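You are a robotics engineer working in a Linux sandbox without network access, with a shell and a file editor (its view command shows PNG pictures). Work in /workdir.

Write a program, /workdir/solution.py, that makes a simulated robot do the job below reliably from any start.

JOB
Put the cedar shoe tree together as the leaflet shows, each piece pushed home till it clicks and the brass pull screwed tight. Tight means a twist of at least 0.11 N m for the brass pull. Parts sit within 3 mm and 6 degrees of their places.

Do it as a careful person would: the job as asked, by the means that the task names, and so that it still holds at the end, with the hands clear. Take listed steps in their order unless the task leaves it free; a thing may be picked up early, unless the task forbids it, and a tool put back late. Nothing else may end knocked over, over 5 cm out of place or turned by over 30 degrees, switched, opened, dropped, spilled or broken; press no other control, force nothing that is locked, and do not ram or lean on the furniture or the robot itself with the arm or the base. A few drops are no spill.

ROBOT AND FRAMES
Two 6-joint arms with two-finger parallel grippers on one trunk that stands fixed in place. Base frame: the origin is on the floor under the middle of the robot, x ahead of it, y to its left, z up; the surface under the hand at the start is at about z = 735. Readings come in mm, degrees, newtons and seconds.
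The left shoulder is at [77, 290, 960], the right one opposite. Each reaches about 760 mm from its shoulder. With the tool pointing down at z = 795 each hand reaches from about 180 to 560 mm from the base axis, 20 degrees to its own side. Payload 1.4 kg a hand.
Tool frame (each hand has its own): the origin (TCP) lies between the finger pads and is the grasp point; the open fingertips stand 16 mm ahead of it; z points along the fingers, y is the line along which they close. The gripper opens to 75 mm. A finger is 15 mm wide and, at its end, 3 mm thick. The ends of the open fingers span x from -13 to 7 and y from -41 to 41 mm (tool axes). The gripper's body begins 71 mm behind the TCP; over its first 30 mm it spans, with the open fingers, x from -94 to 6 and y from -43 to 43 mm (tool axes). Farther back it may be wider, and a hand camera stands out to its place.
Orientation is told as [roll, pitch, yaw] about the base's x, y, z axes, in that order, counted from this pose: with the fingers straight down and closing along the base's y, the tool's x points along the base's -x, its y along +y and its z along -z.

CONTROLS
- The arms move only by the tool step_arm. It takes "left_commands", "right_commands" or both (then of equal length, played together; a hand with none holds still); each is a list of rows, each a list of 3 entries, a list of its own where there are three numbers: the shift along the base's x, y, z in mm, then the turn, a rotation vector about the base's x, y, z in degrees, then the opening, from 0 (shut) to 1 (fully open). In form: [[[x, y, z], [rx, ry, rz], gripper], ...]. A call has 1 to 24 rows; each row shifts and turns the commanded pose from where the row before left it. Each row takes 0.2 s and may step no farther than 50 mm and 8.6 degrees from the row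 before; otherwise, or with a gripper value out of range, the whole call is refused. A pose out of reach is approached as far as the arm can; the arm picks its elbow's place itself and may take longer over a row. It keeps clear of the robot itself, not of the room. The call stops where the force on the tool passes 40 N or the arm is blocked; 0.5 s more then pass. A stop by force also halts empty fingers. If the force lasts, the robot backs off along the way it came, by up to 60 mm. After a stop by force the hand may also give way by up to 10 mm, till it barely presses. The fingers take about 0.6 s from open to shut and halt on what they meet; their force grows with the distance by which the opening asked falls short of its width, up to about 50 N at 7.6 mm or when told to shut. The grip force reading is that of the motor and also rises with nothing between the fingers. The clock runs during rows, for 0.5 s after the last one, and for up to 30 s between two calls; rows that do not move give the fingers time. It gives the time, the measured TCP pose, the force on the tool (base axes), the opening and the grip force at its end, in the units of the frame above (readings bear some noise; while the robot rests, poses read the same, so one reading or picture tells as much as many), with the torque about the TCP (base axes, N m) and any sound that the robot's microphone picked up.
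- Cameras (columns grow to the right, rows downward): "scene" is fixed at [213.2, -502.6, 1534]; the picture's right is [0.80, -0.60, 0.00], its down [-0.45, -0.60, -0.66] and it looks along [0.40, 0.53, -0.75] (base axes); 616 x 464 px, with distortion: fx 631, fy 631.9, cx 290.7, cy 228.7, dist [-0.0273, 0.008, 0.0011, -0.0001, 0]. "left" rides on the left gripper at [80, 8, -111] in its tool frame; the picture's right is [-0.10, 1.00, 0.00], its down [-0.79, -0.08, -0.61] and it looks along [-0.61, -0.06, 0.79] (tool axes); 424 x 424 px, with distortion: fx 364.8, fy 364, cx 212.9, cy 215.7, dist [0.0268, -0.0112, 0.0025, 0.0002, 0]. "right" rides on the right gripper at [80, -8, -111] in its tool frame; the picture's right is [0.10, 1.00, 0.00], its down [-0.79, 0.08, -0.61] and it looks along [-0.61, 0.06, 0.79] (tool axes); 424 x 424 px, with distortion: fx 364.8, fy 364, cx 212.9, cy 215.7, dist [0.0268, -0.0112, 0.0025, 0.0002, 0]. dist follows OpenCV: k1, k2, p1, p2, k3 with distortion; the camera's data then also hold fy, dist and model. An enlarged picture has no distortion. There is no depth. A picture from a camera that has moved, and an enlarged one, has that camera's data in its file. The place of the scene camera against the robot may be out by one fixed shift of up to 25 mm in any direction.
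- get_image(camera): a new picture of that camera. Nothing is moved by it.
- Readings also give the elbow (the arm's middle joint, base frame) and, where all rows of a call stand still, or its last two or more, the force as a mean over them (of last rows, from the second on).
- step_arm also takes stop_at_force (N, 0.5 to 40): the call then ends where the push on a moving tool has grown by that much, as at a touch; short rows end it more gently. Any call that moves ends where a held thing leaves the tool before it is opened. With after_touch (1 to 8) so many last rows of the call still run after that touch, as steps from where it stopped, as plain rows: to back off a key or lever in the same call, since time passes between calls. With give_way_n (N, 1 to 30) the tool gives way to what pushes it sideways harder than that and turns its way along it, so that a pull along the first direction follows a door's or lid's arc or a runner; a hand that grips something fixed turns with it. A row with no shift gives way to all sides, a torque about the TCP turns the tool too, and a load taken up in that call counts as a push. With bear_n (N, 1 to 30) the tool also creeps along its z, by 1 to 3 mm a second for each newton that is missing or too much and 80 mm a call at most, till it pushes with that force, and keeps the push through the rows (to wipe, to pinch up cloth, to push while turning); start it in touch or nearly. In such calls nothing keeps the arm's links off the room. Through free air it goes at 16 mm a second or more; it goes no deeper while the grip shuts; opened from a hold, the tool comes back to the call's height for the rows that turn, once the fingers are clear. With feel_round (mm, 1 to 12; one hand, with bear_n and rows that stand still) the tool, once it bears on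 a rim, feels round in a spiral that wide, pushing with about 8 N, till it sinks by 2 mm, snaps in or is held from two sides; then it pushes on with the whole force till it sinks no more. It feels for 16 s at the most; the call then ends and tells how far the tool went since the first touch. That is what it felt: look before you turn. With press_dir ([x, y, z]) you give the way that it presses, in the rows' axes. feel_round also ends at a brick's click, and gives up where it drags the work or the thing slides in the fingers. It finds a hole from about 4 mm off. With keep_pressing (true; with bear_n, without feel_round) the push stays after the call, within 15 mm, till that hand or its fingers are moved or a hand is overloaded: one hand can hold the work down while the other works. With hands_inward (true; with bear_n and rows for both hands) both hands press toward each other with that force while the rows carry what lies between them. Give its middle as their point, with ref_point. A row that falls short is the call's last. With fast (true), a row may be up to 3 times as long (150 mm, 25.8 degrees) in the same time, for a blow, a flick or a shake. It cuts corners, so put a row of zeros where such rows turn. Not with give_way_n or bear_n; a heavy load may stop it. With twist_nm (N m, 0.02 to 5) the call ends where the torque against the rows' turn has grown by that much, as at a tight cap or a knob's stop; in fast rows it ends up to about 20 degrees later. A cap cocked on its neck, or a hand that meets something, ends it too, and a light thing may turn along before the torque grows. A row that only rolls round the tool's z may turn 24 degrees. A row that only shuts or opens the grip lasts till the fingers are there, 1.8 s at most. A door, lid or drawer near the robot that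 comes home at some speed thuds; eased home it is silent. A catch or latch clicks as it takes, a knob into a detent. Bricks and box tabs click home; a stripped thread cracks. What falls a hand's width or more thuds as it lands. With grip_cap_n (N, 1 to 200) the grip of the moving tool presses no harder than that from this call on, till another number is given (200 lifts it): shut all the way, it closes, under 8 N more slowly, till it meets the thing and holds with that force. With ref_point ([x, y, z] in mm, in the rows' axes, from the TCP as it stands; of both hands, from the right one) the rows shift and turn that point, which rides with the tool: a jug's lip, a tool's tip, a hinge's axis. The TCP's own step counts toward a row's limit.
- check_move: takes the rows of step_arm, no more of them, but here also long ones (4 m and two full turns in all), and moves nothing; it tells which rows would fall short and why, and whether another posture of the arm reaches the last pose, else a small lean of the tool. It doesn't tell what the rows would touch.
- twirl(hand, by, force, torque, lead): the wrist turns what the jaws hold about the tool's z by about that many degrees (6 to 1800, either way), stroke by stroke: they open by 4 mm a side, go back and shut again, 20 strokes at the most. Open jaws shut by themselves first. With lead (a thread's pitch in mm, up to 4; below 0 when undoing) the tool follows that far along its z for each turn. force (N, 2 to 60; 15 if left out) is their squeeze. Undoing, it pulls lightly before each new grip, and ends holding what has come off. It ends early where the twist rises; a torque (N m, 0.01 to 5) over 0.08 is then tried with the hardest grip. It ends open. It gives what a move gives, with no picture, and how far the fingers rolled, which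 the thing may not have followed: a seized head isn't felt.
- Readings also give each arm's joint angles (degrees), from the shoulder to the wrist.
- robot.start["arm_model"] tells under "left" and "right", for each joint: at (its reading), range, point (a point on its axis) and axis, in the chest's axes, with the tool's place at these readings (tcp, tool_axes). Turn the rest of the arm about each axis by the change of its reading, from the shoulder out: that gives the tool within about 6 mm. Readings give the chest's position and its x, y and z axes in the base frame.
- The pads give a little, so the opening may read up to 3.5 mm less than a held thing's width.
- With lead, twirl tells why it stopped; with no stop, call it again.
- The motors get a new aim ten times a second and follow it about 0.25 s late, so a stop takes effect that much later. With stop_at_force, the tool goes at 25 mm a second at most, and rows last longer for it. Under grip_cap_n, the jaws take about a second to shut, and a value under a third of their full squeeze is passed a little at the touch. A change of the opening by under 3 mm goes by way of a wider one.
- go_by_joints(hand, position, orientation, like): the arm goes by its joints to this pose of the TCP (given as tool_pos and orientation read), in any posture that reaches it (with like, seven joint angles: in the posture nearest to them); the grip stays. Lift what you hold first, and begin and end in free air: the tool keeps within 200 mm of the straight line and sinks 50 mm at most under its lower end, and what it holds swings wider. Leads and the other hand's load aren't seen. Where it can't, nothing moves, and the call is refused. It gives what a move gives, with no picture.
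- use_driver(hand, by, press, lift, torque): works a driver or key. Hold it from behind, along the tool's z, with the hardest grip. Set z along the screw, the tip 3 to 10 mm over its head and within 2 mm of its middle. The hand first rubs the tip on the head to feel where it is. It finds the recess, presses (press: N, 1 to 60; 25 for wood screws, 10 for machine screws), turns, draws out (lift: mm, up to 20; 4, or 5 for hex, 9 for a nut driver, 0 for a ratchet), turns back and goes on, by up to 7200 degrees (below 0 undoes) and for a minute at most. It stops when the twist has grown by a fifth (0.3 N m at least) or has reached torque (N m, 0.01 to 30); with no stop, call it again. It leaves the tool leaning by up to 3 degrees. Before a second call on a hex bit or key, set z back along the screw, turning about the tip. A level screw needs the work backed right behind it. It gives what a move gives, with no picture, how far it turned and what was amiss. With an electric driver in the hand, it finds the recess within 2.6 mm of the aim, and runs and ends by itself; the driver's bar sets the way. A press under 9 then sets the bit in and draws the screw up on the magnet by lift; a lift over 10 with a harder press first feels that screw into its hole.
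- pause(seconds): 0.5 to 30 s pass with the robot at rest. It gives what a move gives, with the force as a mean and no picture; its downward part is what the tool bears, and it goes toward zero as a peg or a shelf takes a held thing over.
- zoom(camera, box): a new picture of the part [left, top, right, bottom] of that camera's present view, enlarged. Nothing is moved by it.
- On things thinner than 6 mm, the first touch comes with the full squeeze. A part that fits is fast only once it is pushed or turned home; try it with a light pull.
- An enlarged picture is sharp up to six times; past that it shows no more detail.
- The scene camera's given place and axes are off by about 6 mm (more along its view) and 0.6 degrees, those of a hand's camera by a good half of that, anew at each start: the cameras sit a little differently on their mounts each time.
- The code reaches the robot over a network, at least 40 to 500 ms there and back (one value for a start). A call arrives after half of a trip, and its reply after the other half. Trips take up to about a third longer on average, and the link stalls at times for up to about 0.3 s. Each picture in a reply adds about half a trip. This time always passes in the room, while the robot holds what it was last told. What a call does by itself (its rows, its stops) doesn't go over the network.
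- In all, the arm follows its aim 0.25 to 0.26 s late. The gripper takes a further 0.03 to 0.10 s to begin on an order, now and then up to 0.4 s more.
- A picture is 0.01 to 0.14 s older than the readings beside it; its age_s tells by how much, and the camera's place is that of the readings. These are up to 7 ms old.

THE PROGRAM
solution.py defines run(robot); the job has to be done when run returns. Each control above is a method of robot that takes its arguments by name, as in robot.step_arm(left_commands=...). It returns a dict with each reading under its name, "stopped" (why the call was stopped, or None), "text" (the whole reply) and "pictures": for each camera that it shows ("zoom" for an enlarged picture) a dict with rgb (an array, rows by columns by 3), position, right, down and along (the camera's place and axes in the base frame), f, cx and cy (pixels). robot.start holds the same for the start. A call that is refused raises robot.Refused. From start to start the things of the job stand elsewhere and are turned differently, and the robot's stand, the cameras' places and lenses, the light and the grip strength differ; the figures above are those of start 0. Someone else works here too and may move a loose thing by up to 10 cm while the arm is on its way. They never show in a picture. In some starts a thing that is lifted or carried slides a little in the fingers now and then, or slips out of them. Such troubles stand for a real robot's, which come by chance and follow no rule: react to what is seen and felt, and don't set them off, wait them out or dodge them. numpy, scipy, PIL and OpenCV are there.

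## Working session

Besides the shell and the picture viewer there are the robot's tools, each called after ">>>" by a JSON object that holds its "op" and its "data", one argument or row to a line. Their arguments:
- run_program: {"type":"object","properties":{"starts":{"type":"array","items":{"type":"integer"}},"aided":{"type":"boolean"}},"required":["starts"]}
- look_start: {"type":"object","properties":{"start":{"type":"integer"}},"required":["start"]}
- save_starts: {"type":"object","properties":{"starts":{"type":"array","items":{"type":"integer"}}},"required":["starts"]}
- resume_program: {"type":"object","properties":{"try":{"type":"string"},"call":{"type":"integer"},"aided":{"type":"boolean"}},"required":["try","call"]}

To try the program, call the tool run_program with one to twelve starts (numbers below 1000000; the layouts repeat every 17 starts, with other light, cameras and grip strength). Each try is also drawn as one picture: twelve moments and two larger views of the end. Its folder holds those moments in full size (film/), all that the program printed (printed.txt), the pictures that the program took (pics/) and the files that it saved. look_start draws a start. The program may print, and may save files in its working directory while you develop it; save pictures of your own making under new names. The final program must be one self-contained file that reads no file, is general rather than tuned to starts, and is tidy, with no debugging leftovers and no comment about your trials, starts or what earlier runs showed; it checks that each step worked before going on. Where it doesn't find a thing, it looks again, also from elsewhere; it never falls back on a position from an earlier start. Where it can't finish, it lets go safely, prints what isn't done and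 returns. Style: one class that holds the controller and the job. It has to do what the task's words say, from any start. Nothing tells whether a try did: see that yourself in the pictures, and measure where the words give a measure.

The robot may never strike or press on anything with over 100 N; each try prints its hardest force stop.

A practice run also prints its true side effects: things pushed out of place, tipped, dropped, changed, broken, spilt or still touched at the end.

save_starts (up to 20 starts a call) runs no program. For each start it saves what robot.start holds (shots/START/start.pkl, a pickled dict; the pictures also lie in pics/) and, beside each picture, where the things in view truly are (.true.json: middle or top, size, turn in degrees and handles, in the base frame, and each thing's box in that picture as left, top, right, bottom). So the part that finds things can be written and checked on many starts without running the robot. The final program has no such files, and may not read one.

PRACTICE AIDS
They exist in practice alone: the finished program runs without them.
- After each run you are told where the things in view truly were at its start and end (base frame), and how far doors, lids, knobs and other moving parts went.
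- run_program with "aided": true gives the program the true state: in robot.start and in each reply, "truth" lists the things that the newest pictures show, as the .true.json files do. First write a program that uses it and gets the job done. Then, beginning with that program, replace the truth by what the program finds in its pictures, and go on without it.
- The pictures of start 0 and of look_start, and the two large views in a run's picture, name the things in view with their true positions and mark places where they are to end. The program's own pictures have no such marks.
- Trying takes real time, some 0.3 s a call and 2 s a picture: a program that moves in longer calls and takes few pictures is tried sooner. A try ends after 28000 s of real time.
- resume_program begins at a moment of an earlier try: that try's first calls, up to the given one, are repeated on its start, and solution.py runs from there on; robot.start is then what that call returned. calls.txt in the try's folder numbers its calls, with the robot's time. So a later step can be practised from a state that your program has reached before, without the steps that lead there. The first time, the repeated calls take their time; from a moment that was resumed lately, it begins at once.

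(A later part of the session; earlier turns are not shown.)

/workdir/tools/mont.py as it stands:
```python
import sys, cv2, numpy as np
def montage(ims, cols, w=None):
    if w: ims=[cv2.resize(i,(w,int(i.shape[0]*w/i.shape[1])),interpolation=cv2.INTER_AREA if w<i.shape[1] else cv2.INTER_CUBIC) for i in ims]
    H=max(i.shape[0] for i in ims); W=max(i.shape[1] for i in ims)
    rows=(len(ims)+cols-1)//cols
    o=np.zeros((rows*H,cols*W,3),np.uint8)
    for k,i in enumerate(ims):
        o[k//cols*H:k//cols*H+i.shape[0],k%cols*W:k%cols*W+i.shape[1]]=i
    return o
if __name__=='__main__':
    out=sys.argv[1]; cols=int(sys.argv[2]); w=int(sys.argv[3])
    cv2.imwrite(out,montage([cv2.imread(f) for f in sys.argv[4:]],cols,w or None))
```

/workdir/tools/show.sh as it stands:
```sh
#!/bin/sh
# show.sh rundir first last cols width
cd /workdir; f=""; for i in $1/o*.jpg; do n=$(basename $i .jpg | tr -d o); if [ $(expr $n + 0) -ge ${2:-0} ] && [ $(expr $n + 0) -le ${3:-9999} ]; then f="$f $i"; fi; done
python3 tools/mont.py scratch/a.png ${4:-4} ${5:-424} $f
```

```bash
cd /workdir; grep -v "track .* True q=\[0.9\|track .* True q=\[1.0" runs/024_start2/printed.txt | cut -c1-190 | head -330
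```

```text
[1] move left to [298.6 300.  940.9] miss [ 1.3 -0.1 -1.5  0.2  0.3  0.2]
[2] move right to [ 342.2 -221.3  984.9] miss [-2.3  0.7  0.4  0.1  0.   0.2]
[3] track right fingers: True q=[0.65, 0.65] shown=0.45 n=113 [-6.6  0.4  3.2  0.1 -0.  -0.2] 
[3] detect right toe block: True (array([ 536.6, -181. ,  735. ]), -89) vs truth [ 2.  10.3  0. ] 
[3] detect right side wing: True (array([ 488.9, -213.1,  735. ]), -117) vs truth [-0.9  9.3  0. ] 
[3] detect right heel block: True (array([505.4,  27.8, 735. ]), -96) vs truth [-8.1 14.9  0. ] 
[3] detect right first tube: True (array([489.6, -54.4, 753. ]), -78) 
[3] detect right second tube: True (array([450.3, -62.1, 753. ]), -78) 
[4] move left to [318.4 157.9 986.8] miss [-1.4  2.3  0.6  0.   0.3 -0.2]
[5] track left fingers: True q=[0.85, 0.85] shown=0.43 n=108 [ 0.4  5.   2.2 -0.1  0.  -0.1] 
[5] track left side wing: False q=[0.0, 0.0] shown=0.88 n=75  
[5] detect left side wing: False  
[5] track left heel block: False q=[0.0, 0.0] shown=0.97 n=105  
[5] detect left heel block: True (array([509.6,  21.6, 735. ]), -96) vs truth [-3.7  8.7  0. ] 
[5] track left first tube: True q=[0.74, 0.73] shown=0.65 n=43 [ 0.8  2.4 -1.1  0.1 -0.1  0.4] 
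[5] track left second tube: True q=[0.86] shown=0.21 n=14 [-0.   0.8 -0.9  0.   0.1 -0.2] 
[6] move left to [298.6 300.  940.9] miss [-1.4 -0.8 -2.8  0.   0.1 -0.2]
[7] move right to [ 342.6 -367.3  982. ] miss [ 1.1  0.3 -1.   0.1  0.  -0. ]
[8] detect right brass pull: True (array([ 437. , -456.4,  735. ]), 0) 
[8] CHECKPOINT side_wing t 14.6
[8] wing misfit [ 32.8 -44.6   0.    0.    0.  -28.6]
[8] PICK right side wing
[9] move right to [ 414.7 -290.   835.8] miss [-2.9 -0.4 -1.7 -0.3  0.5 -0.1]
[10] track right toe block: True q=[0.82] shown=0.83 n=174 [-5.1 -1.2  1.   0.1  0.1  0.3] vs truth [-4.5  7.5  0. ] 
[10] track right first tube: False q=[0.71] shown=1.00 n=72  
[10] detect right first tube: False  
[10] track right second tube: True q=[0.85] shown=1.00 n=72 [-0.   0.2  0.1 -0.   0.   0.1] 
[11] move right to [ 433.1 -255.1  806.7] miss [ 1.1  0.   0.8  0.1 -0.2  0.1]
[12] track right toe block: False q=[0.78] shown=0.68 n=174  
[12] detect right toe block: True (array([ 531.8, -181.8,  735. ]), -90) vs truth [-3.8  9.2  0. ] 
[12] track right first tube: False q=[0.72] shown=1.00 n=79  
[12] detect right first tube: False  
[12] track right second tube: False q=[0.68] shown=0.82 n=65  
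[12] detect right second tube: True (array([452.7, -62.8, 753. ]), -79) 
[13] move right to [ 433.5 -253.3  802. ] miss [ 0.7 -0.6  0.   0.  -0.1  0.2]
[16] move right to [ 441.5 -238.2  755. ] miss [ 0.4  0.6  0.5  0.1 -0.1 -0.1]
[17] gap right 0 -> 24.0 force 34.0
[19] move right to [ 478.7 -222.   830.2] miss [ 0.3 -1.  -1.5 -0.1  0.1  0. ]
[20] track right side wing held: True q=[0.86] shown=0.77 n=145 [ 0.   0.1  0.1  0.2 -0.   0. ] vs truth [-5.6  8.3  1. ] 
[21] move right to [ 476.6 -222.1  800.2] miss [-0.1 -0.6 -0.3 -0.  -0.  -0. ]
[22] track right side wing held: True q=[0.8, 0.79] shown=0.77 n=146 [ 0.  -0.   0.1  0.   0.   0. ] vs truth [-4.6  7.6  0.6] 
[22] track right toe block: True q=[0.89] shown=0.52 n=132 [ 0.1 -0.2 -0.1 -0.  -0.  -0. ] vs truth [-4.   9.4  0. ] 
[25] move right to [ 479.5 -222.   763.2] miss [ 1.2 -0.  -0.4  0.1 -0.1  0.3]
[26] track right side wing held: True q=[0.67, 0.63] shown=0.82 n=155 [ 0.  -0.   0.1  0.  -0.   0.1] vs truth [-3.9  8.1  0.8] 
[26] track right toe block: True q=[0.77, 0.79] shown=0.40 n=93 [ 0.6  0.3  0.5  0.1  0.  -0.1] vs truth [-4.1  9.3  0. ] 
[29] move right to [ 485.9 -222.   757.6] miss [-0.3 -1.3 -0.6 -0.   0.  -0.3]
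[30] track right side wing held: True q=[0.66, 0.65] shown=0.82 n=155 [ 0.1 -0.  -0.   0.  -0.1  0. ] vs truth [-4.6  7.  -0.1] 
[30] track right toe block: True q=[0.74, 0.83] shown=0.38 n=86 [ 2.8 -0.3  0.3  0.  -0.  -0.1] vs truth [-4.7  6.6  0. ] 
[32] move right to [ 485.3 -224.5  756.6] miss [-0.2 -0.7 -0.3 -0.1  0.1 -0.1]
[33] move right to [ 485.3 -224.5  754.1] miss [ 0.   0.8  0.7 -0.  -0.1  0.2]
[34] gap right 30.0 -> 30.0 force 0.1
[35] move right to [ 485.3 -223.9  809.2] miss [ 2.2 -0.8  1.2  0.  -0.2  0. ]
[36] track right first tube: False q=[0.66] shown=0.97 n=68  
[36] detect right first tube: False  
[36] track right second tube: False q=[0.74] shown=0.65 n=44  
[36] detect right second tube: False  
[36] wing misfit [  1.5 -17.2   0.    0.    0.    0.6]
[38] move right to [ 465.5 -230.7  755. ] miss [ 2.2  1.   0.7  0.  -0.2  0.2]
[39] move right to [ 480.5 -230.7  755. ] miss [ 1.2 -0.   0.9  0.  -0.1  0.1]
[40] track right toe block: True q=[0.63, 0.63] shown=0.53 n=118 [ 0.2 -0.5 -1.4 -0.1 -0.1  0. ] vs truth [-4.3  8.1  0. ] 
[40] track right side wing: False q=[0.0, 0.0] shown=0.66 n=124  
[40] detect right side wing: False  
[40] wing misfit [  1.4 -17.5   0.    0.    0.    0.6]
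[41] move right to [ 486.6 -230.7  755. ] miss [-0.9  0.8  1.5  0.1 -0.1  0. ]
[42] track right toe block: True q=[0.63, 0.63] shown=0.57 n=127 [-0.6  0.5  0.2  0.  -0.   0. ] vs truth [-4.   8.7  0. ] 
[42] track right side wing: False q=[0.0, 0.0] shown=0.66 n=122  
[42] detect right side wing: False  
[42] wing misfit [  1.9 -17.8   0.    0.    0.    0.6]
[43] move right to [ 489.9 -230.2  755. ] miss [-2.8 -0.3  0.6 -0.   0.3  0. ]
[44] track right toe block: True q=[0.62, 0.63] shown=0.56 n=123 [ 0.9  1.   0.8  0.1 -0.  -0.1] vs truth [-5.6  7.7  0. ] 
[44] track right side wing: False q=[0.0, 0.0] shown=0.64 n=119  
[44] detect right side wing: False  
[44] wing misfit [  1.  -18.2   0.    0.    0.    0.7]
[45] move right to [ 478.3 -231.1  810. ] miss [-0.  -1.6 -0.6  0.1 -0.   0.1]
[45] wing misfit [  1.  -18.2   0.    0.    0.    0.7]
Trouble with the side wing: the side wing does not go onto its pins.
[45] RECOVER
[46] gap right 10.0 -> 10.0 force 0.1
[47] move right to [ 478.5 -253.   865.8] miss [ 0.8 -1.  -0.6 -0.2 -0.1 -0.1]
[48] move right to [ 479.4 -289.5  889.5] miss [-0.2 -1.5 -0.5 -0.1 -0.2  0.2]
[49] move right to [ 298.6 -300.   940.9] miss [-1.3  2.1  0.9  0.3  0.1 -0.1]
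[50] move right to [ 342.2 -221.3  984.9] miss [ 0.7  0.6 -0.6 -0.  -0.1 -0. ]
[51] track right toe block: True q=[0.75, 0.75] shown=1.00 n=138 [-2.7  0.4  1.   0.1  0.2  0.2] vs truth [-5.9  7.6  0. ] 
[51] track right heel block: False q=[0.79] shown=0.97 n=100  
[51] detect right heel block: True (array([507.5,  25.5, 735. ]), -96) vs truth [-5.7 12.6  0. ] 
[52] move left to [318.4 157.9 986.8] miss [-0.7 -1.6  0.4 -0.1 -0.3  0.1]
[53] track left first tube: False q=[0.65] shown=0.81 n=56  
[53] detect left first tube: True (array([491.4, -56. , 753. ]), -79) 
[54] move left to [298.6 300.  940.9] miss [-1.5  0.4 -1.   0.1  0.1 -0.1]
[55] move right to [ 342.6 -367.3  982. ] miss [-2.3 -1.2 -0.6  0.  -0.2  0. ]
[56] track right toe block: True q=[0.61, 0.68] shown=1.00 n=145 [ 4.  -0.9 -0.5 -0.   0.   0.1] vs truth [-5.6  6.4  0. ] 
[56] detect right side wing: True (array([ 530.5, -185.4,  735. ]), -90) vs truth [-4.9  6.7  0. ] 
[56] wing misfit [ 0.7 -0.4  0.   0.   0.  -0.6]
[57] move right to [ 527.8 -249.3  836.8] miss [ 1.8  0.3  1.1  0.  -0.5  0.2]
[58] track right toe block: True q=[0.87] shown=0.45 n=112 [-4.8 -1.8  1.2 -0.2  0.2 -0.1] vs truth [-5.5  8.6  0. ] 
[58] track right side wing: True q=[0.81] shown=0.55 n=114 [-0.7 -0.8 -0.2  0.1  0.1  0.3] vs truth [-5.4  7.9  0. ] 
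[58] track right first tube: False q=[0.72] shown=1.00 n=62  
[58] detect right first tube: False  
[58] track right second tube: False q=[0.74] shown=1.00 n=63  
[58] detect right second tube: False  
[59] move right to [ 527.5 -214.8  812.4] miss [-0.8  1.6  0.8 -0.2  0.4  0.1]
[60] track right side wing: False q=[0.77] shown=0.38 n=84  
[60] detect right side wing: False  
[60] track right first tube: False q=[0.72] shown=1.00 n=71  
[60] detect right first tube: False  
[60] track right second tube: False q=[0.71] shown=0.81 n=59  
[60] detect right second tube: False  
[61] move right to [ 527.6 -213.1  807.7] miss [-0.9  0.6  0.2 -0.1  0.2 -0. ]
[64] move right to [ 527.5 -194.3  756. ] miss [ 1.4  0.2 -0.1  0.  -0.2 -0.1]
  [65] step_arm: heard: snap 
[65] gap right 0 -> 68.3 force 16.9
[66] gap right 75.0 -> 75.0 force 0.0
[67] move right to [ 528.9 -214.   814.7] miss [-0.3 -1.  -2.8 -0.3  0.3  0. ]
[68] move right to [ 528.9 -250.5  836.3] miss [-0.6 -1.3 -1.   0.2  0.  -0.1]
[69] track right toe block: True q=[0.76, 0.77] shown=0.45 n=113 [ 0.2 -0.4 -0.1 -0.1 -0.  -0.5] vs truth [-4.5  8.2  0. ] 
[69] track right side wing: True q=[0.77, 0.77] shown=0.50 n=105 [-0.4  1.3  0.1  0.1  0.  -0.9] vs truth [-6.   7.6  0. ] 
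[69] track right first tube: False q=[0.76] shown=1.00 n=62  
[69] detect right first tube: True (array([490.7, -56.9, 753. ]), -79) 
[69] track right second tube: True q=[0.89] shown=1.00 n=63 [ 0.7 -0.5  0.3 -0.  -0.  -0.1] 
[69] wing misfit [-0.1 -0.1  0.   0.   0.  -0.5]
[69] CHECKPOINT first_tube t 106.7
[69] PICK right toe block
[70] move right to [ 528.2 -250.2  836.8] miss [-1.3  0.8  0.3 -0.1 -0.1  0.1]
[71] track right heel block: True q=[0.87] shown=0.86 n=92 [-0.1 -0.2 -0.4  0.  -0.1  0.2] vs truth [-6.6 11.1  0. ] 
[71] track right first tube: False q=[0.78] shown=1.00 n=63  
[71] detect right first tube: True (array([491. , -56.8, 753. ]), -79) 
[71] track right second tube: False q=[0.74] shown=1.00 n=64  
[71] detect right second tube: False  
[72] move right to [ 528.3 -214.7  812.4] miss [-1.2  2.1  0.1  0.2  0.1  0.1]
[73] track right first tube: False q=[0.79] shown=1.00 n=71  
[73] detect right first tube: False  
[73] track right second tube: True q=[0.85] shown=0.68 n=50 [-0.   0.1 -0.1  0.  -0.  -0. ] 
[74] move right to [ 528.3 -213.1  807.7] miss [-1.5  0.8 -0.1  0.2  0.4 -0.1]
[77] move right to [ 528.4 -194.2  756. ] miss [ 1.8  1.6  1.9  0.  -0.3  0.2]
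[78] gap right 0 -> 67.9 force 34.5
[79] track right toe block held: True q=[0.74, 0.74] shown=0.35 n=158 [-0.8 -0.9 -0.4 -0.8 -1.1 -0.6] vs truth [-4.   8.8  0.5] 
[79] PUT toe block [304. -80. 735.] -90
[80] move right to [299.6 -90.2 831.9] miss [-2.6 -4.  -2.8 -0.2  0.4  0.3]
[81] track right toe block held: True q=[0.88] shown=0.35 n=159 [-0.1 -0.1  0.  -0.1  0.2  0. ] vs truth [-4.3 11.5  2.9] 
[82] move right to [299.6 -90.3 766.9] miss [-1.  -0.8 -2.8 -0.   0.5 -0.1]
[83] track right toe block held: True q=[0.84, 0.88] shown=0.34 n=157 [-0.  -0.1 -0.  -0.1 -0.   0. ] vs truth [-5.  11.6  1.9] 
[84] move right to [299.6 -90.3 755. ] miss [-1.6 -1.3  3.1 -0.3  0.4  0. ]
[85] gap right 83.8 -> 75.0 force 0.0
[86] move right to [ 298.4 -112.2  814.3] miss [ 4.1  0.9  0.9  0.3 -0.5 -0.2]
[87] move right to [ 302.  -147.3  838.7] miss [-0.3 -0.1  0.7 -0.1 -0.1  0.3]
[88] track right second tube: True q=[0.89] shown=0.26 n=42 [-2.7  0.6  0.6  0.2  0.   0.4] 
[88] PICK left first tube
[89] move right to [ 298.6 -300.   940.9] miss [ 0.2  0.9  0.6  0.  -0.2  0.1]
[90] move left to [478.3  12.1 840.8] miss [ 1.4 -0.2  0.8 -0.  -0.1  0.1]
[91] track left second tube: True q=[0.84] shown=1.00 n=127 [ 0.1 -0.  -0.1 -0.   0.  -0.2] 
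[92] move left to [487.  -30.6 797.6] miss [ 2.1 -0.5 -0.1 -0.   0.1  0. ]
[93] track left first tube: True q=[0.73, 0.77] shown=1.00 n=144 [-0.2  0.2 -0.3  0.   0.1  0.1] 
[93] track left second tube: False q=[0.78] shown=1.00 n=148  
[93] detect left second tube: False  
[94] move left to [487.7 -32.9 792.9] miss [ 0.3  1.4 -1.4  0.1  0.3  0. ]
[97] move left to [489.8 -44.6 760. ] miss [-1.  -0.5 -1.2 -0.  -0.1  0.1]
[98] gap left 0 -> 7.8 force 47.4
[99] track left first tube held: True q=[0.66, 0.73] shown=0.59 n=75 [ 1.2 -0.2 -0.4  0.  -0.9  0. ] 
[100] move left to [305.5  29.5 817. ] miss [-0.8  3.4 -2.2  0.5  0.2 -0. ]
[101] track left first tube held: True q=[0.86] shown=0.60 n=75 [-1.   0.2  1.5 -0.   0.9  0.1] 
[102] move right to [ 300.2 -263.   838.1] miss [-0.  -0.7 -1.7 -0.3  0.3 -0.1]
[103] track right toe block: True q=[0.77, 0.76] shown=0.67 n=198 [ 2.3 -0.2 -0.8 -0.2 -0.2 -0. ] vs truth [-5.6  8.3  0. ] 
[103] track right heel block: False q=[0.67] shown=0.73 n=79  
[103] detect right heel block: False  
[103] track right first tube held: None q=[0.6] shown=0.70 n=19  
[103] track right second tube: True q=[0.82] shown=0.98 n=86 [ 0.7  0.1  0.1 -0.  -0.  -0.1] 
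[104] move right to [ 300.4 -216.2  818. ] miss [ 0.3 -0.   0.1 -0.   0.1  0. ]
[105] track right toe block: True q=[0.76, 0.78] shown=0.65 n=229 [-0.5 -0.2  0.4 -0.   0.1  0.2] vs truth [-5.8  8.1  0. ] 
[105] track right heel block: True q=[0.83] shown=0.44 n=54 [-0.1  0.1 -0.  -0.   0.  -0. ] vs truth [-5.2  9.5  0. ] 
[105] track right first tube held: None q=[0.67] shown=0.68 n=19  
[105] track right second tube: True q=[0.8] shown=0.60 n=66 [-0.1 -0.1 -0.1 -0.   0.  -0. ] 
[106] move right to [ 300.5 -213.4  814.1] miss [-2.4  0.8 -0.4  0.1  0.2  0.1]
[107] move right to [ 300.7 -185.7  778.6] miss [ 0.4 -0.   0.5  0.1 -0.1  0.1]
[110] move left to [303.7   4.7 757.3] miss [-0.4 -0.1  0.2  0.  -0.1 -0.2]
[113] move left to [303.3 -12.6 754.4] miss [-0.1  0.7  0.4  0.2 -0.   0.3]
[115] thrust 4.0 0.0 -> [-21.9  -2.    0.5   0.1  -0.2  -0.3] F [-0.2, 0.8, 0.8]
[116] thrust 4.0 0.0 -> [-18.7  -0.8  -0.2   0.1  -0.2   0.1] F [-0.9, 0.9, 0.2]
[117] thrust 4.0 0.0 -> [-16.5  -0.4  -0.2   0.1  -0.    0.3] F [-0.5, 2.7, 2.0]
[118] thrust 4.0 0.0 -> [-15.8  -0.3   0.5  -0.2   0.4   0.3] F [-0.8, 1.8, 1.2]
[119] thrust 4.0 1.5 -> [-14.7   0.3   0.7   0.1   0.2  -0.2] F [0.1, 4.5, 3.3]
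[120] thrust 4.0 3.0 -> [-1.   0.9  0.9  0.7 -1.7 -0.4] F [1.0, 0.0, -1.1]
  [121] step_arm: heard: snap 
[121] thrust 4.0 3.0 -> [ 1.9  0.5  2.1  0.2 -0.3  0.2] F [0.0, 5.3, 1.5]
[122] thrust 0.0 6.0 -> [ 2.8  1.4  2.9  0.2 -0.2  0.1] F [-0.5, 6.4, -0.1]
[123] thrust 0.0 0.0 -> [ 1.2  0.3  1.8 -0.2  0.3  0.2] F [1.0, 1.6, 0.2]
[124] gap left 23.8 -> 23.8 force 0.1
[125] move left to [301.  -20.7 811.4] miss [ 0.4 -0.2 -3.6  0.3  0.2  0.2]
[126] move left to [302.   14.3 832.4] miss [-0.  -1.5 -0.2 -0.4 -0.1  0. ]
[127] move right to [ 299.2 -186.3  816.4] miss [ 1.   1.   2.2  0.3 -0.2  0.1]
[128] move right to [ 298.6 -300.   940.9] miss [ 1.1 -0.7 -0.7  0.1 -0.5 -0.4]
[128] CHECKPOINT second_tube t 200.9
[128] PICK left second tube
[129] move left to [439.5   2.5 840.8] miss [ 2.  -0.9  1.9 -0.1 -0.3 -0.3]
[130] track left second tube: True q=[0.79, 0.74] shown=1.00 n=131 [ 0.1  0.1 -0.1 -0.  -0.  -0.1] 
[131] move left to [447.4 -39.1 797.6] miss [-0.8 -0.6  0.3 -0.1 -0.2 -0.2]
[132] track left second tube: True q=[0.83, 0.91] shown=1.00 n=142 [-0.1 -0.3  0.2  0.  -0.  -0.2] 
[133] move left to [447.4 -40.8 792.9] miss [-0.8 -0.3 -1.7  0.1 -0.  -0.3]
[136] move left to [449.6 -52.6 760. ] miss [-0.4  1.5 -0.3  0.1  0.3  0.2]
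[137] gap left 0 -> 7.6 force 48.2
[138] track left second tube held: True q=[0.75, 0.79] shown=0.58 n=76 [ 0.4 -0.   0.2  0.  -0.7  0.1] 
[139] move left to [303.6  28.6 818.5] miss [-1.8  0.7 -0.4  0.3  0.1  0.1]
[141] move right to [ 300.7 -263.7  838.1] miss [-1.6 -1.  -0.  -0.1  0.3 -0.2]
[142] track right toe block: True q=[0.77, 0.76] shown=0.58 n=197 [ 1.1 -0.2 -0.2 -0.2 -0.1 -0.2] vs truth [-5.5  7.   0. ] 
[142] track right heel block: False q=[0.76] shown=0.71 n=76  
[142] detect right heel block: True (array([508.3,  22.2, 735. ]), -96) vs truth [-5.1  9.3  0. ] 
[142] track right second tube held: None q=[0.65] shown=0.67 n=18  
[143] move right to [ 300.7 -216.8  818. ] miss [ 0.1 -1.2  0.8 -0.2  0.1 -0.1]
[144] track right toe block: True q=[0.76, 0.76] shown=0.56 n=229 [-0.7  0.1  0.3  0.   0.   0.1] vs truth [-6.   6.8  0. ] 
[144] track right heel block: True q=[0.88] shown=0.47 n=57 [-0.8 -0.3  0.1  0.1  0.   0.1] vs truth [-5.2  9.3  0. ] 
[144] track right second tube held: None q=[0.69] shown=0.71 n=20  
[145] move right to [ 300.4 -213.9  814.1] miss [-1.8  1.1 -0.8 -0.1  0.3  0.2]
[148] move right to [ 300.6 -186.2  778.6] miss [ 0.6 -1.   0.2  0.1 -0.2 -0.1]
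[151] move left to [302.8   5.1 782.3] miss [ 1.   0.2 -0.4 -0.1 -0.2 -0.1]
[154] move left to [302.8 -12.  779.5] miss [-0.1 -0.3 -0.5  0.1  0.2 -0.2]
[156] thrust 4.0 0.0 -> [-21.3  -1.   -1.7  -0.3   0.3  -0.3] F [-0.6, 0.8, -0.5]
[157] thrust 4.0 0.0 -> [-17.   -0.2  -1.3   0.1  -0.1  -0. ] F [-1.1, 0.9, 0.1]
[158] thrust 4.0 0.0 -> [-14.    0.3   0.4   0.1  -0.2  -0.1] F [-1.3, 1.3, -0.1]
[159] thrust 4.0 0.0 -> [-10.3   0.2   0.4   0.1  -0.2  -0.2] F [-1.0, 1.4, 0.1]
[160] thrust 4.0 0.0 -> [-6.7 -0.2  0.2  0.1 -0.2 -0.2] F [-0.1, 1.2, 0.2]
[161] thrust 4.0 0.0 -> [-3.9 -0.  -0.2  0.2 -0.2 -0.1] F [-1.1, 2.2, -0.4]
[162] thrust 4.0 0.0 -> [-0.   0.1  0.2  0.1 -0.   0.1] F [-0.3, 0.6, 0.7]
[163] thrust 4.0 0.0 -> [ 1.3 -0.5  0.3  0.1  0.3  0.2] F [-0.3, 2.3, 0.9]
[164] thrust 4.0 1.5 -> [ 2.3 -0.6  0.9 -0.1  0.3  0.3] F [-0.6, 3.3, -2.1]
  [165] step_arm: heard: snap 
[165] thrust 4.0 3.0 -> [ 3.8  0.1  1.7 -0.2  0.5  0.1] F [1.4, 3.4, 0.0]
[166] thrust 0.0 6.0 -> [ 4.4  1.   2.1 -0.   0.2  0.1] F [1.1, 3.5, -1.3]
[167] thrust 0.0 0.0 -> [ 2.9 -0.6  0.6 -0.   0.2  0.2] F [1.7, -0.2, 1.8]
[168] gap left 23.8 -> 23.8 force 0.1
[169] move left to [300.2 -21.2 835.9] miss [ 1.6  1.   1.4  0.1 -0.3  0.3]
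[170] move left to [301.9  15.1 861.8] miss [ 1.3 -0.5 -0.8  0.1  0.2  0.1]
[171] move right to [ 299.1 -186.4  816.2] miss [-0.9  2.7  1.5  0.4 -0.2  0.2]
[172] move right to [ 298.6 -300.   940.9] miss [ 1.   1.3 -0.8  0.2 -0.1 -0.1]
[172] CHECKPOINT heel_block t 264.9
[172] PICK left heel block
[173] move left to [516.   98.4 842.8] miss [-0.3  0.9  1.4 -0.1 -0.6  0. ]
[174] track left toe block: True q=[0.88] shown=0.19 n=82 [-3.8 -4.5 -0.5 -0.6  0.3 -0.3] vs truth [-6.5  7.4  0. ] 
[174] track left heel block: True q=[0.85, 0.85] shown=0.97 n=200 [ 0.5 -0.6 -0.5 -0.1 -0.1 -0.1] vs truth [-5.5  9.4  0. ] 
[175] move left to [512.3  65.1 816.1] miss [-1.2 -1.6  0.6  0.1 -0.1  0. ]
[176] track left heel block: True q=[0.8, 0.8] shown=0.97 n=203 [ 0.4  0.5  1.   0.1 -0.1  0. ] vs truth [-5.5  9.4  0. ] 
[177] move left to [512.2  63.6 811.2] miss [ 2.1 -0.9  1.5 -0.1 -0.3  0. ]
[180] move left to [510.6  48.6 758.4] miss [-2.7  0.5 -2.1  0.3  0.4 -0.2]
[181] gap left 0 -> 50.9 force 35.1
[182] track left heel block held: True q=[0.67, 0.67] shown=0.88 n=182 [ 2.  -0.4  0.1  0.1 -0.1  0.1] vs truth [-6.1  8.   0.1] 
[183] move left to [300.8  75.4 834.4] miss [-3.5  1.1 -4.7  0.5  0.5 -0. ]
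[184] track left heel block held: True q=[0.79, 0.84] shown=0.83 n=172 [ 0.  -0.1 -0.1 -0.   0.1 -0. ] vs truth [-4.7  4.9  1.1] 
[185] move right to [ 300.6 -263.3  838.1] miss [-1.4  1.3  0.  -0.2  0.6 -0.2]
[186] track right toe block: True q=[0.73, 0.72] shown=0.55 n=211 [ 0.6 -0.7 -0.8 -0.4 -0.1  0. ] vs truth [-5.2  7.7  0. ] 
[186] track right heel block held: True q=[0.87] shown=0.93 n=87 [-1.  -2.2 -0.3  0.1 -0.2  0. ] vs truth [-5.5  5.7  1.1] 
[187] move right to [ 301.3 -215.9  818. ] miss [-0.1 -0.8 -0.  -0.   0.   0.1]
[188] track right toe block: True q=[0.75, 0.74] shown=0.53 n=242 [-0.9 -0.4  0.7  0.   0.1  0.2] vs truth [-5.3  7.3  0. ] 
[189] move right to [ 301.4 -213.3  814.1] miss [-0.3 -0.7 -2.2 -0.   0.1  0.2]
[190] move right to [ 301.5 -185.6  778.6] miss [ 0.4 -0.5  0.7 -0.   0.   0.2]
[193] move left to [300.2  52.  762.4] miss [-1.8  0.9  0.3  0.1  0.4 -0.1]
[194] track left heel block held: True q=[0.75, 0.77] shown=0.74 n=153 [ 0.   0.  -0.1 -0.   0.   0. ] vs truth [-8.5  5.3  1.3] 
[195] track left heel block held: True q=[0.77, 0.76] shown=0.74 n=153 [ 0. -0. -0.  0.  0.  0.] vs truth [-8.5  5.3  1.4] 
Trouble with the heel block: the toe block is not where it should be.
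[195] RECOVER
[196] gap right 36.4 -> 36.2 force 0.0
[197] move right to [ 300.1 -223.1  817.9] miss [ 2.3  0.9 -0.3 -0.1 -0.4 -0.1]
[198] move right to [ 302.1 -263.3  830.2] miss [-0.7  0.9 -0.5 -0.2  0.   0.2]
[199] move right to [ 298.6 -300.   940.9] miss [ 1.1 -1.   2.5  0.1 -0.3  0.2]
[199] PUT heel block [508.   22.3 735. ] -96
[200] move left to [511.1  49.4 834.5] miss [-2.3  2.1 -2.6  0.7  0.1  0.3]
[201] track left heel block held: True q=[0.79, 0.79] shown=0.89 n=183 [ 0.  0.  0.  0. -0.  0.] vs truth [-5.7  9.6  1.3] 
[201] track left toe block: True q=[0.85] shown=0.14 n=74 [-1.6  0.4  2.8 -0.1 -0.1  0.1] vs truth [-4.1  7.6  0. ] 
[202] move left to [511.1  49.4 769.5] miss [ 0.3  0.6 -1.3  0.6 -0.1  0. ]
[203] track left heel block held: True q=[0.72, 0.68] shown=0.88 n=182 [ 0.  0. -0.  0. -0.  0.] vs truth [-7.   8.  -1.5] 
[204] move left to [511.1  49.4 757.5] miss [ 1.6 -0.9  0.8 -0.3 -0.4  0.1]
[205] gap left 66.9 -> 67.0 force 0.0
[206] move left to [515.1  63.7 817.9] miss [ 3.8 -2.2  2.1 -0.4 -0.2  0.2]
[207] move left to [522.   95.  846.7] miss [-0.9  0.4  0.4 -0.2  0.1 -0.2]
[208] track left heel block: True q=[0.82, 0.82] shown=0.97 n=201 [-0.7 -1.  -0.9 -0.1 -0.2 -0.2] vs truth [-6.2  8.5  0. ] 
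[209] move left to [298.6 300.  940.9] miss [-0.7  0.1  0.1 -0.1 -0.1  0.1]
[209] PICK left heel block
[210] move left to [517.1  98.6 842.8] miss [ 1.2 -1.9  2.1 -0.2 -0.6 -0.2]
[212] move left to [513.4  65.1 816.1] miss [ 0.2 -2.  -1.7  0.   0.  -0.4]
[213] track left heel block: True q=[0.88] shown=0.97 n=203 [-1.5  1.4  1.1  0.1 -0.1  0.2] vs truth [-6.4  8.1  0. ] 
[214] move left to [513.2  63.4 811.2] miss [ 1.3  0.1 -2.3 -0.  -0.3 -0. ]
[217] move left to [511.7  48.3 758.4] miss [-1.5  0.3  0.1  0.1  0.1 -0.3]
[218] gap left 0 -> 51.0 force 35.4
[219] track left heel block held: True q=[0.66, 0.66] shown=0.90 n=184 [ 2.8 -0.2  1.3  0.3  0.1  0.2] vs truth [-7.4  6.   1.2] 
[220] move left to [301.6  76.5 832.9] miss [-0.8 -0.8 -0.9  0.3  0.4  0. ]
[221] track left heel block held: True q=[0.77, 0.76] shown=0.86 n=178 [ 0.4  0.1 -0.1  0.2  0.   0.7] vs truth [-6.5  6.4  1.9] 
[222] move right to [ 301.6 -263.4  838.1] miss [-1.6 -0.7  0.1 -0.3  0.5 -0.3]
[223] track right toe block: True q=[0.75, 0.75] shown=0.53 n=206 [ 2.  -0.3 -0.4 -0.3 -0.1 -0.7] vs truth [-4.4  7.3  0. ] 
[224] move right to [ 300.3 -216.2  818. ] miss [-0.7 -0.9 -0.4  0.  -0.1 -0. ]
[225] track right toe block: True q=[0.77, 0.75] shown=0.53 n=242 [-1.4 -0.2  0.4  0.1  0.1  0.1] vs truth [-5.3  7.1  0. ] 
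[225] track right heel block held: True q=[0.87] shown=0.88 n=93 [-0.9 -0.4 -0.5  0.   0.1  0. ] vs truth [-7.   7.3  1.5] 
[226] move right to [ 299.4 -213.2  814.1] miss [-2.3 -0.8 -0.9 -0.   0.2 -0. ]
[229] move right to [ 299.8 -185.5  778.6] miss [-1.8 -0.5 -1.1  0.2  0.6  0.1]
[232] move left to [301.6  53.6 761.1] miss [0.1 0.3 0.4 0.1 0.  0.2]
[233] track left heel block held: True q=[0.74, 0.76] shown=0.77 n=158 [ 0.1 -0.  -0.  -0.   0.1  0.2] vs truth [-8.5  5.7  1.2] 
[234] track left heel block held: True q=[0.75, 0.77] shown=0.76 n=157 [ 0.   0.  -0.   0.   0.1  0.1] vs truth [-8.7  5.5  1.3] 
Trouble with the heel block: the toe block is not where it should be.
[234] RECOVER
[235] gap right 36.0 -> 36.1 force 0.0
[236] move right to [ 293.3 -229.7  813.5] miss [ 2.5  0.7  1.1  0.1 -0.7 -0.1]
[237] move right to [ 295.1 -269.6  828.9] miss [ 1.  -0.  -1.7  0.2  0.1  0. ]
[238] move right to [ 298.6 -300.   940.9] miss [-0.2  1.1  0.2  0.  -0.4  0.1]
[238] PUT heel block [509.1  22.  735. ] -96
[239] move left to [512.8  50.7 833. ] miss [ 1.2  1.  -2.3 -0.1 -0.2  0.1]
[240] track left heel block held: True q=[0.79, 0.78] shown=0.89 n=184 [ 0.   0.1 -0.   0.1 -0.   0.2] vs truth [-5.4  7.2  1.5] 
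[240] track left toe block: True q=[0.81] shown=0.17 n=87 [ 0.3  1.7  1.2  0.6 -0.4 -2.2] vs truth [-3.   6.2  0. ] 
[241] move left to [512.9  50.7 768.1] miss [-1.5  2.2 -2.   0.3  0.4 -0. ]
[242] track left heel block held: True q=[0.68, 0.67] shown=0.89 n=183 [-0.   0.   0.   0.1  0.   0.1] vs truth [-8.9  8.8 -0.8] 
[243] move left to [512.9  50.7 756.1] miss [ 1.4 -0.6  2.1 -0.2 -0.2 -0.2]
[244] gap left 66.8 -> 66.7 force 0.1
[245] move left to [517.   66.3 816. ] miss [ 1.8 -1.1  0.   0.1 -0.1  0.1]
[246] move left to [523.1  98.6 842.8] miss [ 0.1  0.6 -1.1 -0.1 -0.1  0.1]
[247] track left heel block: True q=[0.89] shown=0.97 n=202 [-2.1 -0.6 -0.8 -0.3  0.   1.4] vs truth [-8.3  7.9  0. ] 
[248] gap left 84.6 -> 74.6 force 0.1
[249] move left to [525.2 113.2 901.3] miss [ 4.  -1.   3.6 -0.5 -1.3 -0. ]
[250] move left to [532.8 145.8 931.6] miss [ 43.5 -13.2  -1.7  -3.   -9.5  -0.2]
[251] move left to [298.6 300.  940.9] miss [-0.4  0.5  2.9 -0.1  0.5 -0.2]
[251] PICK left heel block
[252] move left to [517.2  98.1 842.8] miss [ 0.4 -1.3  1.2 -0.2 -0.   0. ]
[253] track left toe block: True q=[0.83] shown=0.22 n=92 [-0.7 -1.1  0.4  0.2  0.  -0.4] vs truth [-3.4  5.8  0. ] 
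[253] track left heel block: True q=[0.89] shown=0.97 n=201 [ 1.6 -1.5 -2.1 -0.2 -0.1  0.2] vs truth [-8.5  8.1  0. ] 
[254] move left to [514.   64.8 816.1] miss [-1.9 -0.9 -1.  -0.   0.1 -0.5]
[255] track left heel block: True q=[0.89] shown=0.97 n=203 [-0.6  0.7  1.1  0.1 -0.   0.1] vs truth [-8.5  7.8  0. ] 
[256] move left to [513.9  63.  811.2] miss [-0.6  0.1  0.7  0.3  0.1 -0.1]
[257] move left to [512.7  47.9 758.4] miss [-0.8 -0.5 -0.  -0.1 -0.1  0. ]
[258] gap left 0 -> 51.1 force 35.0
[259] track left heel block held: True q=[0.69, 0.69] shown=0.85 n=174 [ 2.3 -0.2  1.   0.2  0.7 -0.5] vs truth [-8.9  5.6  1.3] 
[260] move left to [310.8  76.2 830.6] miss [-1.8  1.7 -1.2  0.6  0.3 -0.1]
[261] track left heel block held: True q=[0.82, 0.82] shown=0.83 n=170 [ 0.1 -0.1  0.  -0.  -0.1 -0.1] vs truth [-9.3  7.1  0.8] 
[262] move right to [ 291.1 -262.9  838.1] miss [-0.8 -0.2 -0.  -0.1  0.5 -0.2]
[263] track right toe block: True q=[0.77, 0.78] shown=0.52 n=201 [-0.3 -0.7 -0.1 -0.5  0.  -1.3] vs truth [-4.6  6.7  0. ] 
[263] track right heel block held: True q=[0.86] shown=0.93 n=87 [-0.9 -2.2 -0.1  0.2 -0.5  0.1] vs truth [-10.2   8.    0.6] 
[264] move right to [ 291.7 -214.9  818. ] miss [-2.4 -1.1 -3.2 -0.1  0.3 -0.2]
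```

View /workdir/runs/024_start2/film.png

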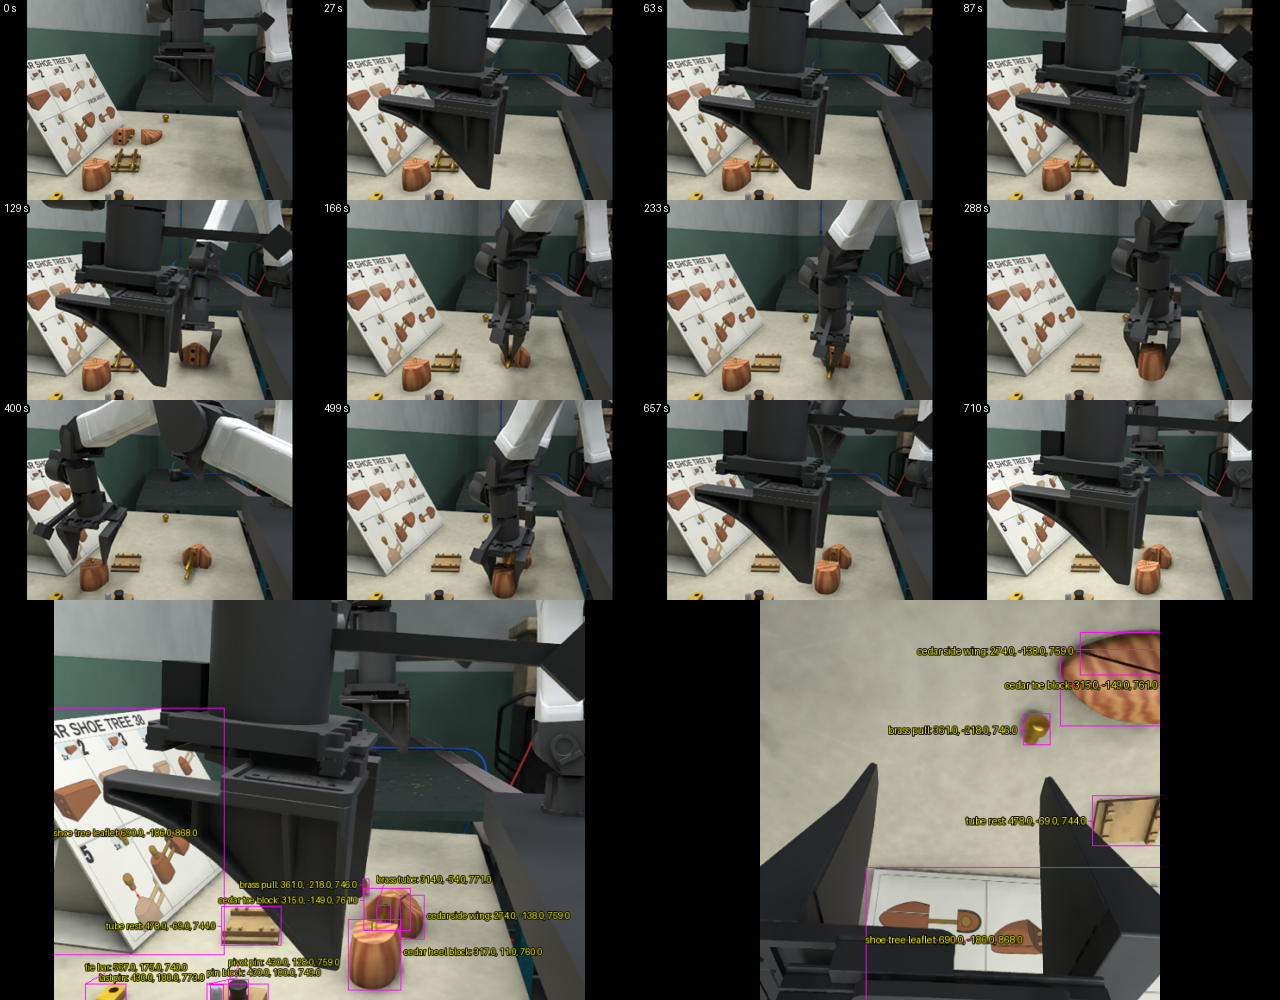

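```bash
cd /workdir; ls -l --time-style=full-iso runs/024_start2 | awk '{print $7,$9}' | sort | sed -n '1,4p;100p;200p;$p'; ls -l --time-style=full-iso runs/024_start3 | awk '{print $7,$9}' | sort | sed -n '1,4p;$p'; head -5 runs/024_start2/calls.txt; grep -v "track .* True q=\[0.9\|track .* True q=\[1.0" runs/024_start2/printed.txt | cut -c1-170 | awk '/^\[2[6-9][0-9]\]|^\[3[0-7][0-9]\]|^  \[|Trouble/' | grep -v "move " | sed -n '8,120p'
```

```text
 
00:00:00.000000000 calls.txt
00:00:00.000000000 film.png
16:35:45.191016908 solution.py
16:48:58.472234038 o184.jpg
17:03:11.851464690 v370.pkl
17:09:56.956696962 film
 
00:00:00.000000000 calls.txt
00:00:00.000000000 film.png
16:35:45.383899016 solution.py
16:41:34.328615565 film
1 2.8 s step_arm
2 4.6 s step_arm
3 4.7 s get_image
4 9.2 s step_arm
5 9.3 s get_image
[263] track right toe block: True q=[0.77, 0.78] shown=0.52 n=201 [-0.3 -0.7 -0.1 -0.5  0.  -1.3] vs truth [-4.6  6.7  0. ] 
[263] track right heel block held: True q=[0.86] shown=0.93 n=87 [-0.9 -2.2 -0.1  0.2 -0.5  0.1] vs truth [-10.2   8.    0.6] 
[265] track right toe block: True q=[0.73, 0.75] shown=0.53 n=237 [-0.6  0.3  0.5  0.1  0.   0. ] vs truth [-5.   6.4  0. ] 
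[265] track right heel block held: True q=[0.82] shown=0.83 n=88 [-0.2 -0.1  0.2  0.   0.  -0.1] vs truth [-10.5   8.2   0.7] 
[272] track left heel block held: True q=[0.79, 0.78] shown=0.68 n=141 [ 0.  -0.  -0.  -0.   0.1 -0.1] vs truth [-12.    6.2   2.2] 
[273] track left heel block held: True q=[0.79, 0.79] shown=0.67 n=138 [-0. -0. -0. -0.  0. -0.] vs truth [-12.    6.2   2.2] 
Trouble with the heel block: the toe block is not where it should be.
[273] RECOVER
[274] gap right 36.4 -> 36.7 force 1.3
[277] PUT heel block [510.5  21.6 735. ] -95
[279] track left heel block held: True q=[0.73, 0.82] shown=0.84 n=173 [ 1.4  0.8 -0.3  0.9 -0.4  2.9] vs truth [-7.6  8.   2.8] 
[281] track left heel block held: True q=[0.71, 0.72] shown=0.85 n=174 [ 0.   0.   0.1  0.  -0.2  0.1] vs truth [-8.6  6.1  0.8] 
[283] gap left 66.6 -> 66.6 force 0.1
[286] track left heel block: True q=[0.87] shown=0.97 n=201 [-2.8 -1.  -0.7 -0.2 -0.   0.5] vs truth [-9.1  7.1  0. ] 
[287] gap left 84.6 -> 74.6 force 0.1
[290] PICK left heel block
[292] track left toe block: False q=[0.79] shown=0.22 n=90  
[292] detect left toe block: False  
[299] gap left 0 -> 50.8 force 34.4
[300] track left heel block held: True q=[0.7, 0.69] shown=0.90 n=186 [ 2.8 -0.3  1.7  0.3  0.4  1. ] vs truth [-9.7  4.5  0.7] 
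[302] track left heel block held: True q=[0.71, 0.84] shown=0.81 n=167 [ 1.3  1.7  0.3  0.8 -3.4  4.1] vs truth [-9.4  6.8  0.2] 
[304] track right toe block: True q=[0.74, 0.75] shown=0.55 n=209 [ 0.4 -0.4  0.2 -0.2 -0.1 -0.5] vs truth [-5.7  6.1  0. ] 
[304] track right heel block held: False q=[0.78] shown=0.96 n=90  
[306] track right toe block: True q=[0.78, 0.76] shown=0.53 n=246 [-0.8  0.4 -0.3  0.3 -0.1  0.3] vs truth [-5.9  6.6  0. ] 
[306] track right heel block held: False q=[0.77] shown=0.95 n=102  
[314] track left heel block held: True q=[0.81, 0.8] shown=0.84 n=174 [ 0.1  0.1 -0.   0.1 -0.   0.1] vs truth [-10.8   5.9   0.9] 
[314] track left toe block: True q=[0.85] shown=0.13 n=54 [-0.4 -2.9  0.   0.1  0.1  0. ] vs truth [-6.4  5.7  0. ] 
[318] track left heel block held: True q=[0.85, 0.88] shown=0.70 n=145 [ 0.   0.   0.   0.  -0.   0.1] vs truth [-9.5  4.2  1. ] 
[319] thrust 4.0 0.0 -> [-19.8   1.2   1.2  -0.1   0.1  -0.3] F [0.1, 1.0, -0.5]
[320] thrust 4.0 0.0 -> [-16.    1.4   1.1  -0.2   0.1   0.1] F [0.5, -0.4, 1.2]
[321] thrust 4.0 0.0 -> [-13.8   0.4   1.2  -0.    0.2   0. ] F [-0.3, 1.3, 0.0]
[322] thrust 4.0 0.0 -> [-11.4  -0.3   1.4   0.1   0.2   0.1] F [0.3, 1.3, -0.3]
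[323] thrust 4.0 0.0 -> [-8.9 -0.4  1.5 -0.2  0.2  0. ] F [-0.3, 1.6, -0.4]
[324] thrust 4.0 0.0 -> [-4.9  0.6  1.5  0.1 -0.  -0.1] F [0.0, 0.9, -0.6]
[325] thrust 4.0 0.0 -> [-0.9 -0.   1.9 -0.1  0.2 -0.3] F [2.6, -2.4, 0.2]
[326] thrust 4.0 0.0 -> [-0.  -0.4  1.7 -0.1  0.3  0. ] F [-0.3, 1.9, 1.5]
[327] thrust 4.0 1.5 -> [ 0.4 -0.3  1.7 -0.3  0.4  0.4] F [-1.0, 4.0, 1.0]
  [328] step_arm: heard: snap 
[328] thrust 4.0 3.0 -> [ 2.  -0.   2.1 -0.2  0.3 -0. ] F [0.5, 3.0, 1.9]
[329] thrust 0.0 6.0 -> [ 2.9  0.7  2.3  0.1 -0.2  0.1] F [3.0, 3.9, -0.9]
[330] thrust 0.0 0.0 -> [ 0.6 -0.   1.6 -0.3  0.3  0.1] F [-1.5, 2.3, -1.2]
[331] gap left 66.4 -> 66.4 force 0.2
[335] CHECKPOINT brass_pull t 524.9
[335] PICK right brass pull
[343] gap right 0 -> 23.5 force 34.1
[344] track right brass pull held: True q=[0.89] shown=0.52 n=57 [-0.4 -0.2 -0.8 -0.3 -0.5  0. ] 
[344] PUT brass pull [400.  40. 735.] 20
  [345] step_arm: stopped in row 14 (right hand): the held thing left the tool; the commanded pose is now the measured one stopped in row 14 (right hand): the held thing 
Trouble with the brass pull: stopped in row 14 (right hand): the held thing left the tool; the commanded pose is now the measured one.
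[345] RECOVER
[345] PUT brass pull [ 436.5 -456.9  735. ] 0
[347] track right brass pull held: False q=[0.0, 0.19] shown=0.13 n=14  
[347] detect right brass pull: False  
[348] track right brass pull held: False q=[0.0, 0.19] shown=0.15 n=17  
[348] detect right brass pull: False  
[349] gap right 10.0 -> 10.0 force 0.0
[354] track right toe block: True q=[0.87] shown=0.09 n=74 [-0.2 -2.1  0.3 -0.  -0.   0.9] vs truth [-6.7  6.2  0. ] 
[373] track right toe block: True q=[0.84, 0.88] shown=0.16 n=123 [ 3.9 -3.2 -3.2 -0.3 -0.4 -0. ] vs truth [-8.   4.9  0. ] 
Trouble with the brass pull: the brass pull is not to be found.
[375] RECOVER
[378] track right toe block: True q=[0.87] shown=0.10 n=81 [-2.5  2.9  1.4  0.4  0.2 -0.2] vs truth [-8.2  4.8  0. ] 
Trouble with the brass pull: the brass pull is not to be found.
Trouble with the brass pull: the brass pull is not to be found.
Trouble with the brass pull: the brass pull is not to be found.
```

```bash
cd /workdir; tools/show.sh runs/024_start2 36 60 4 424
```

```text
(no output)
```

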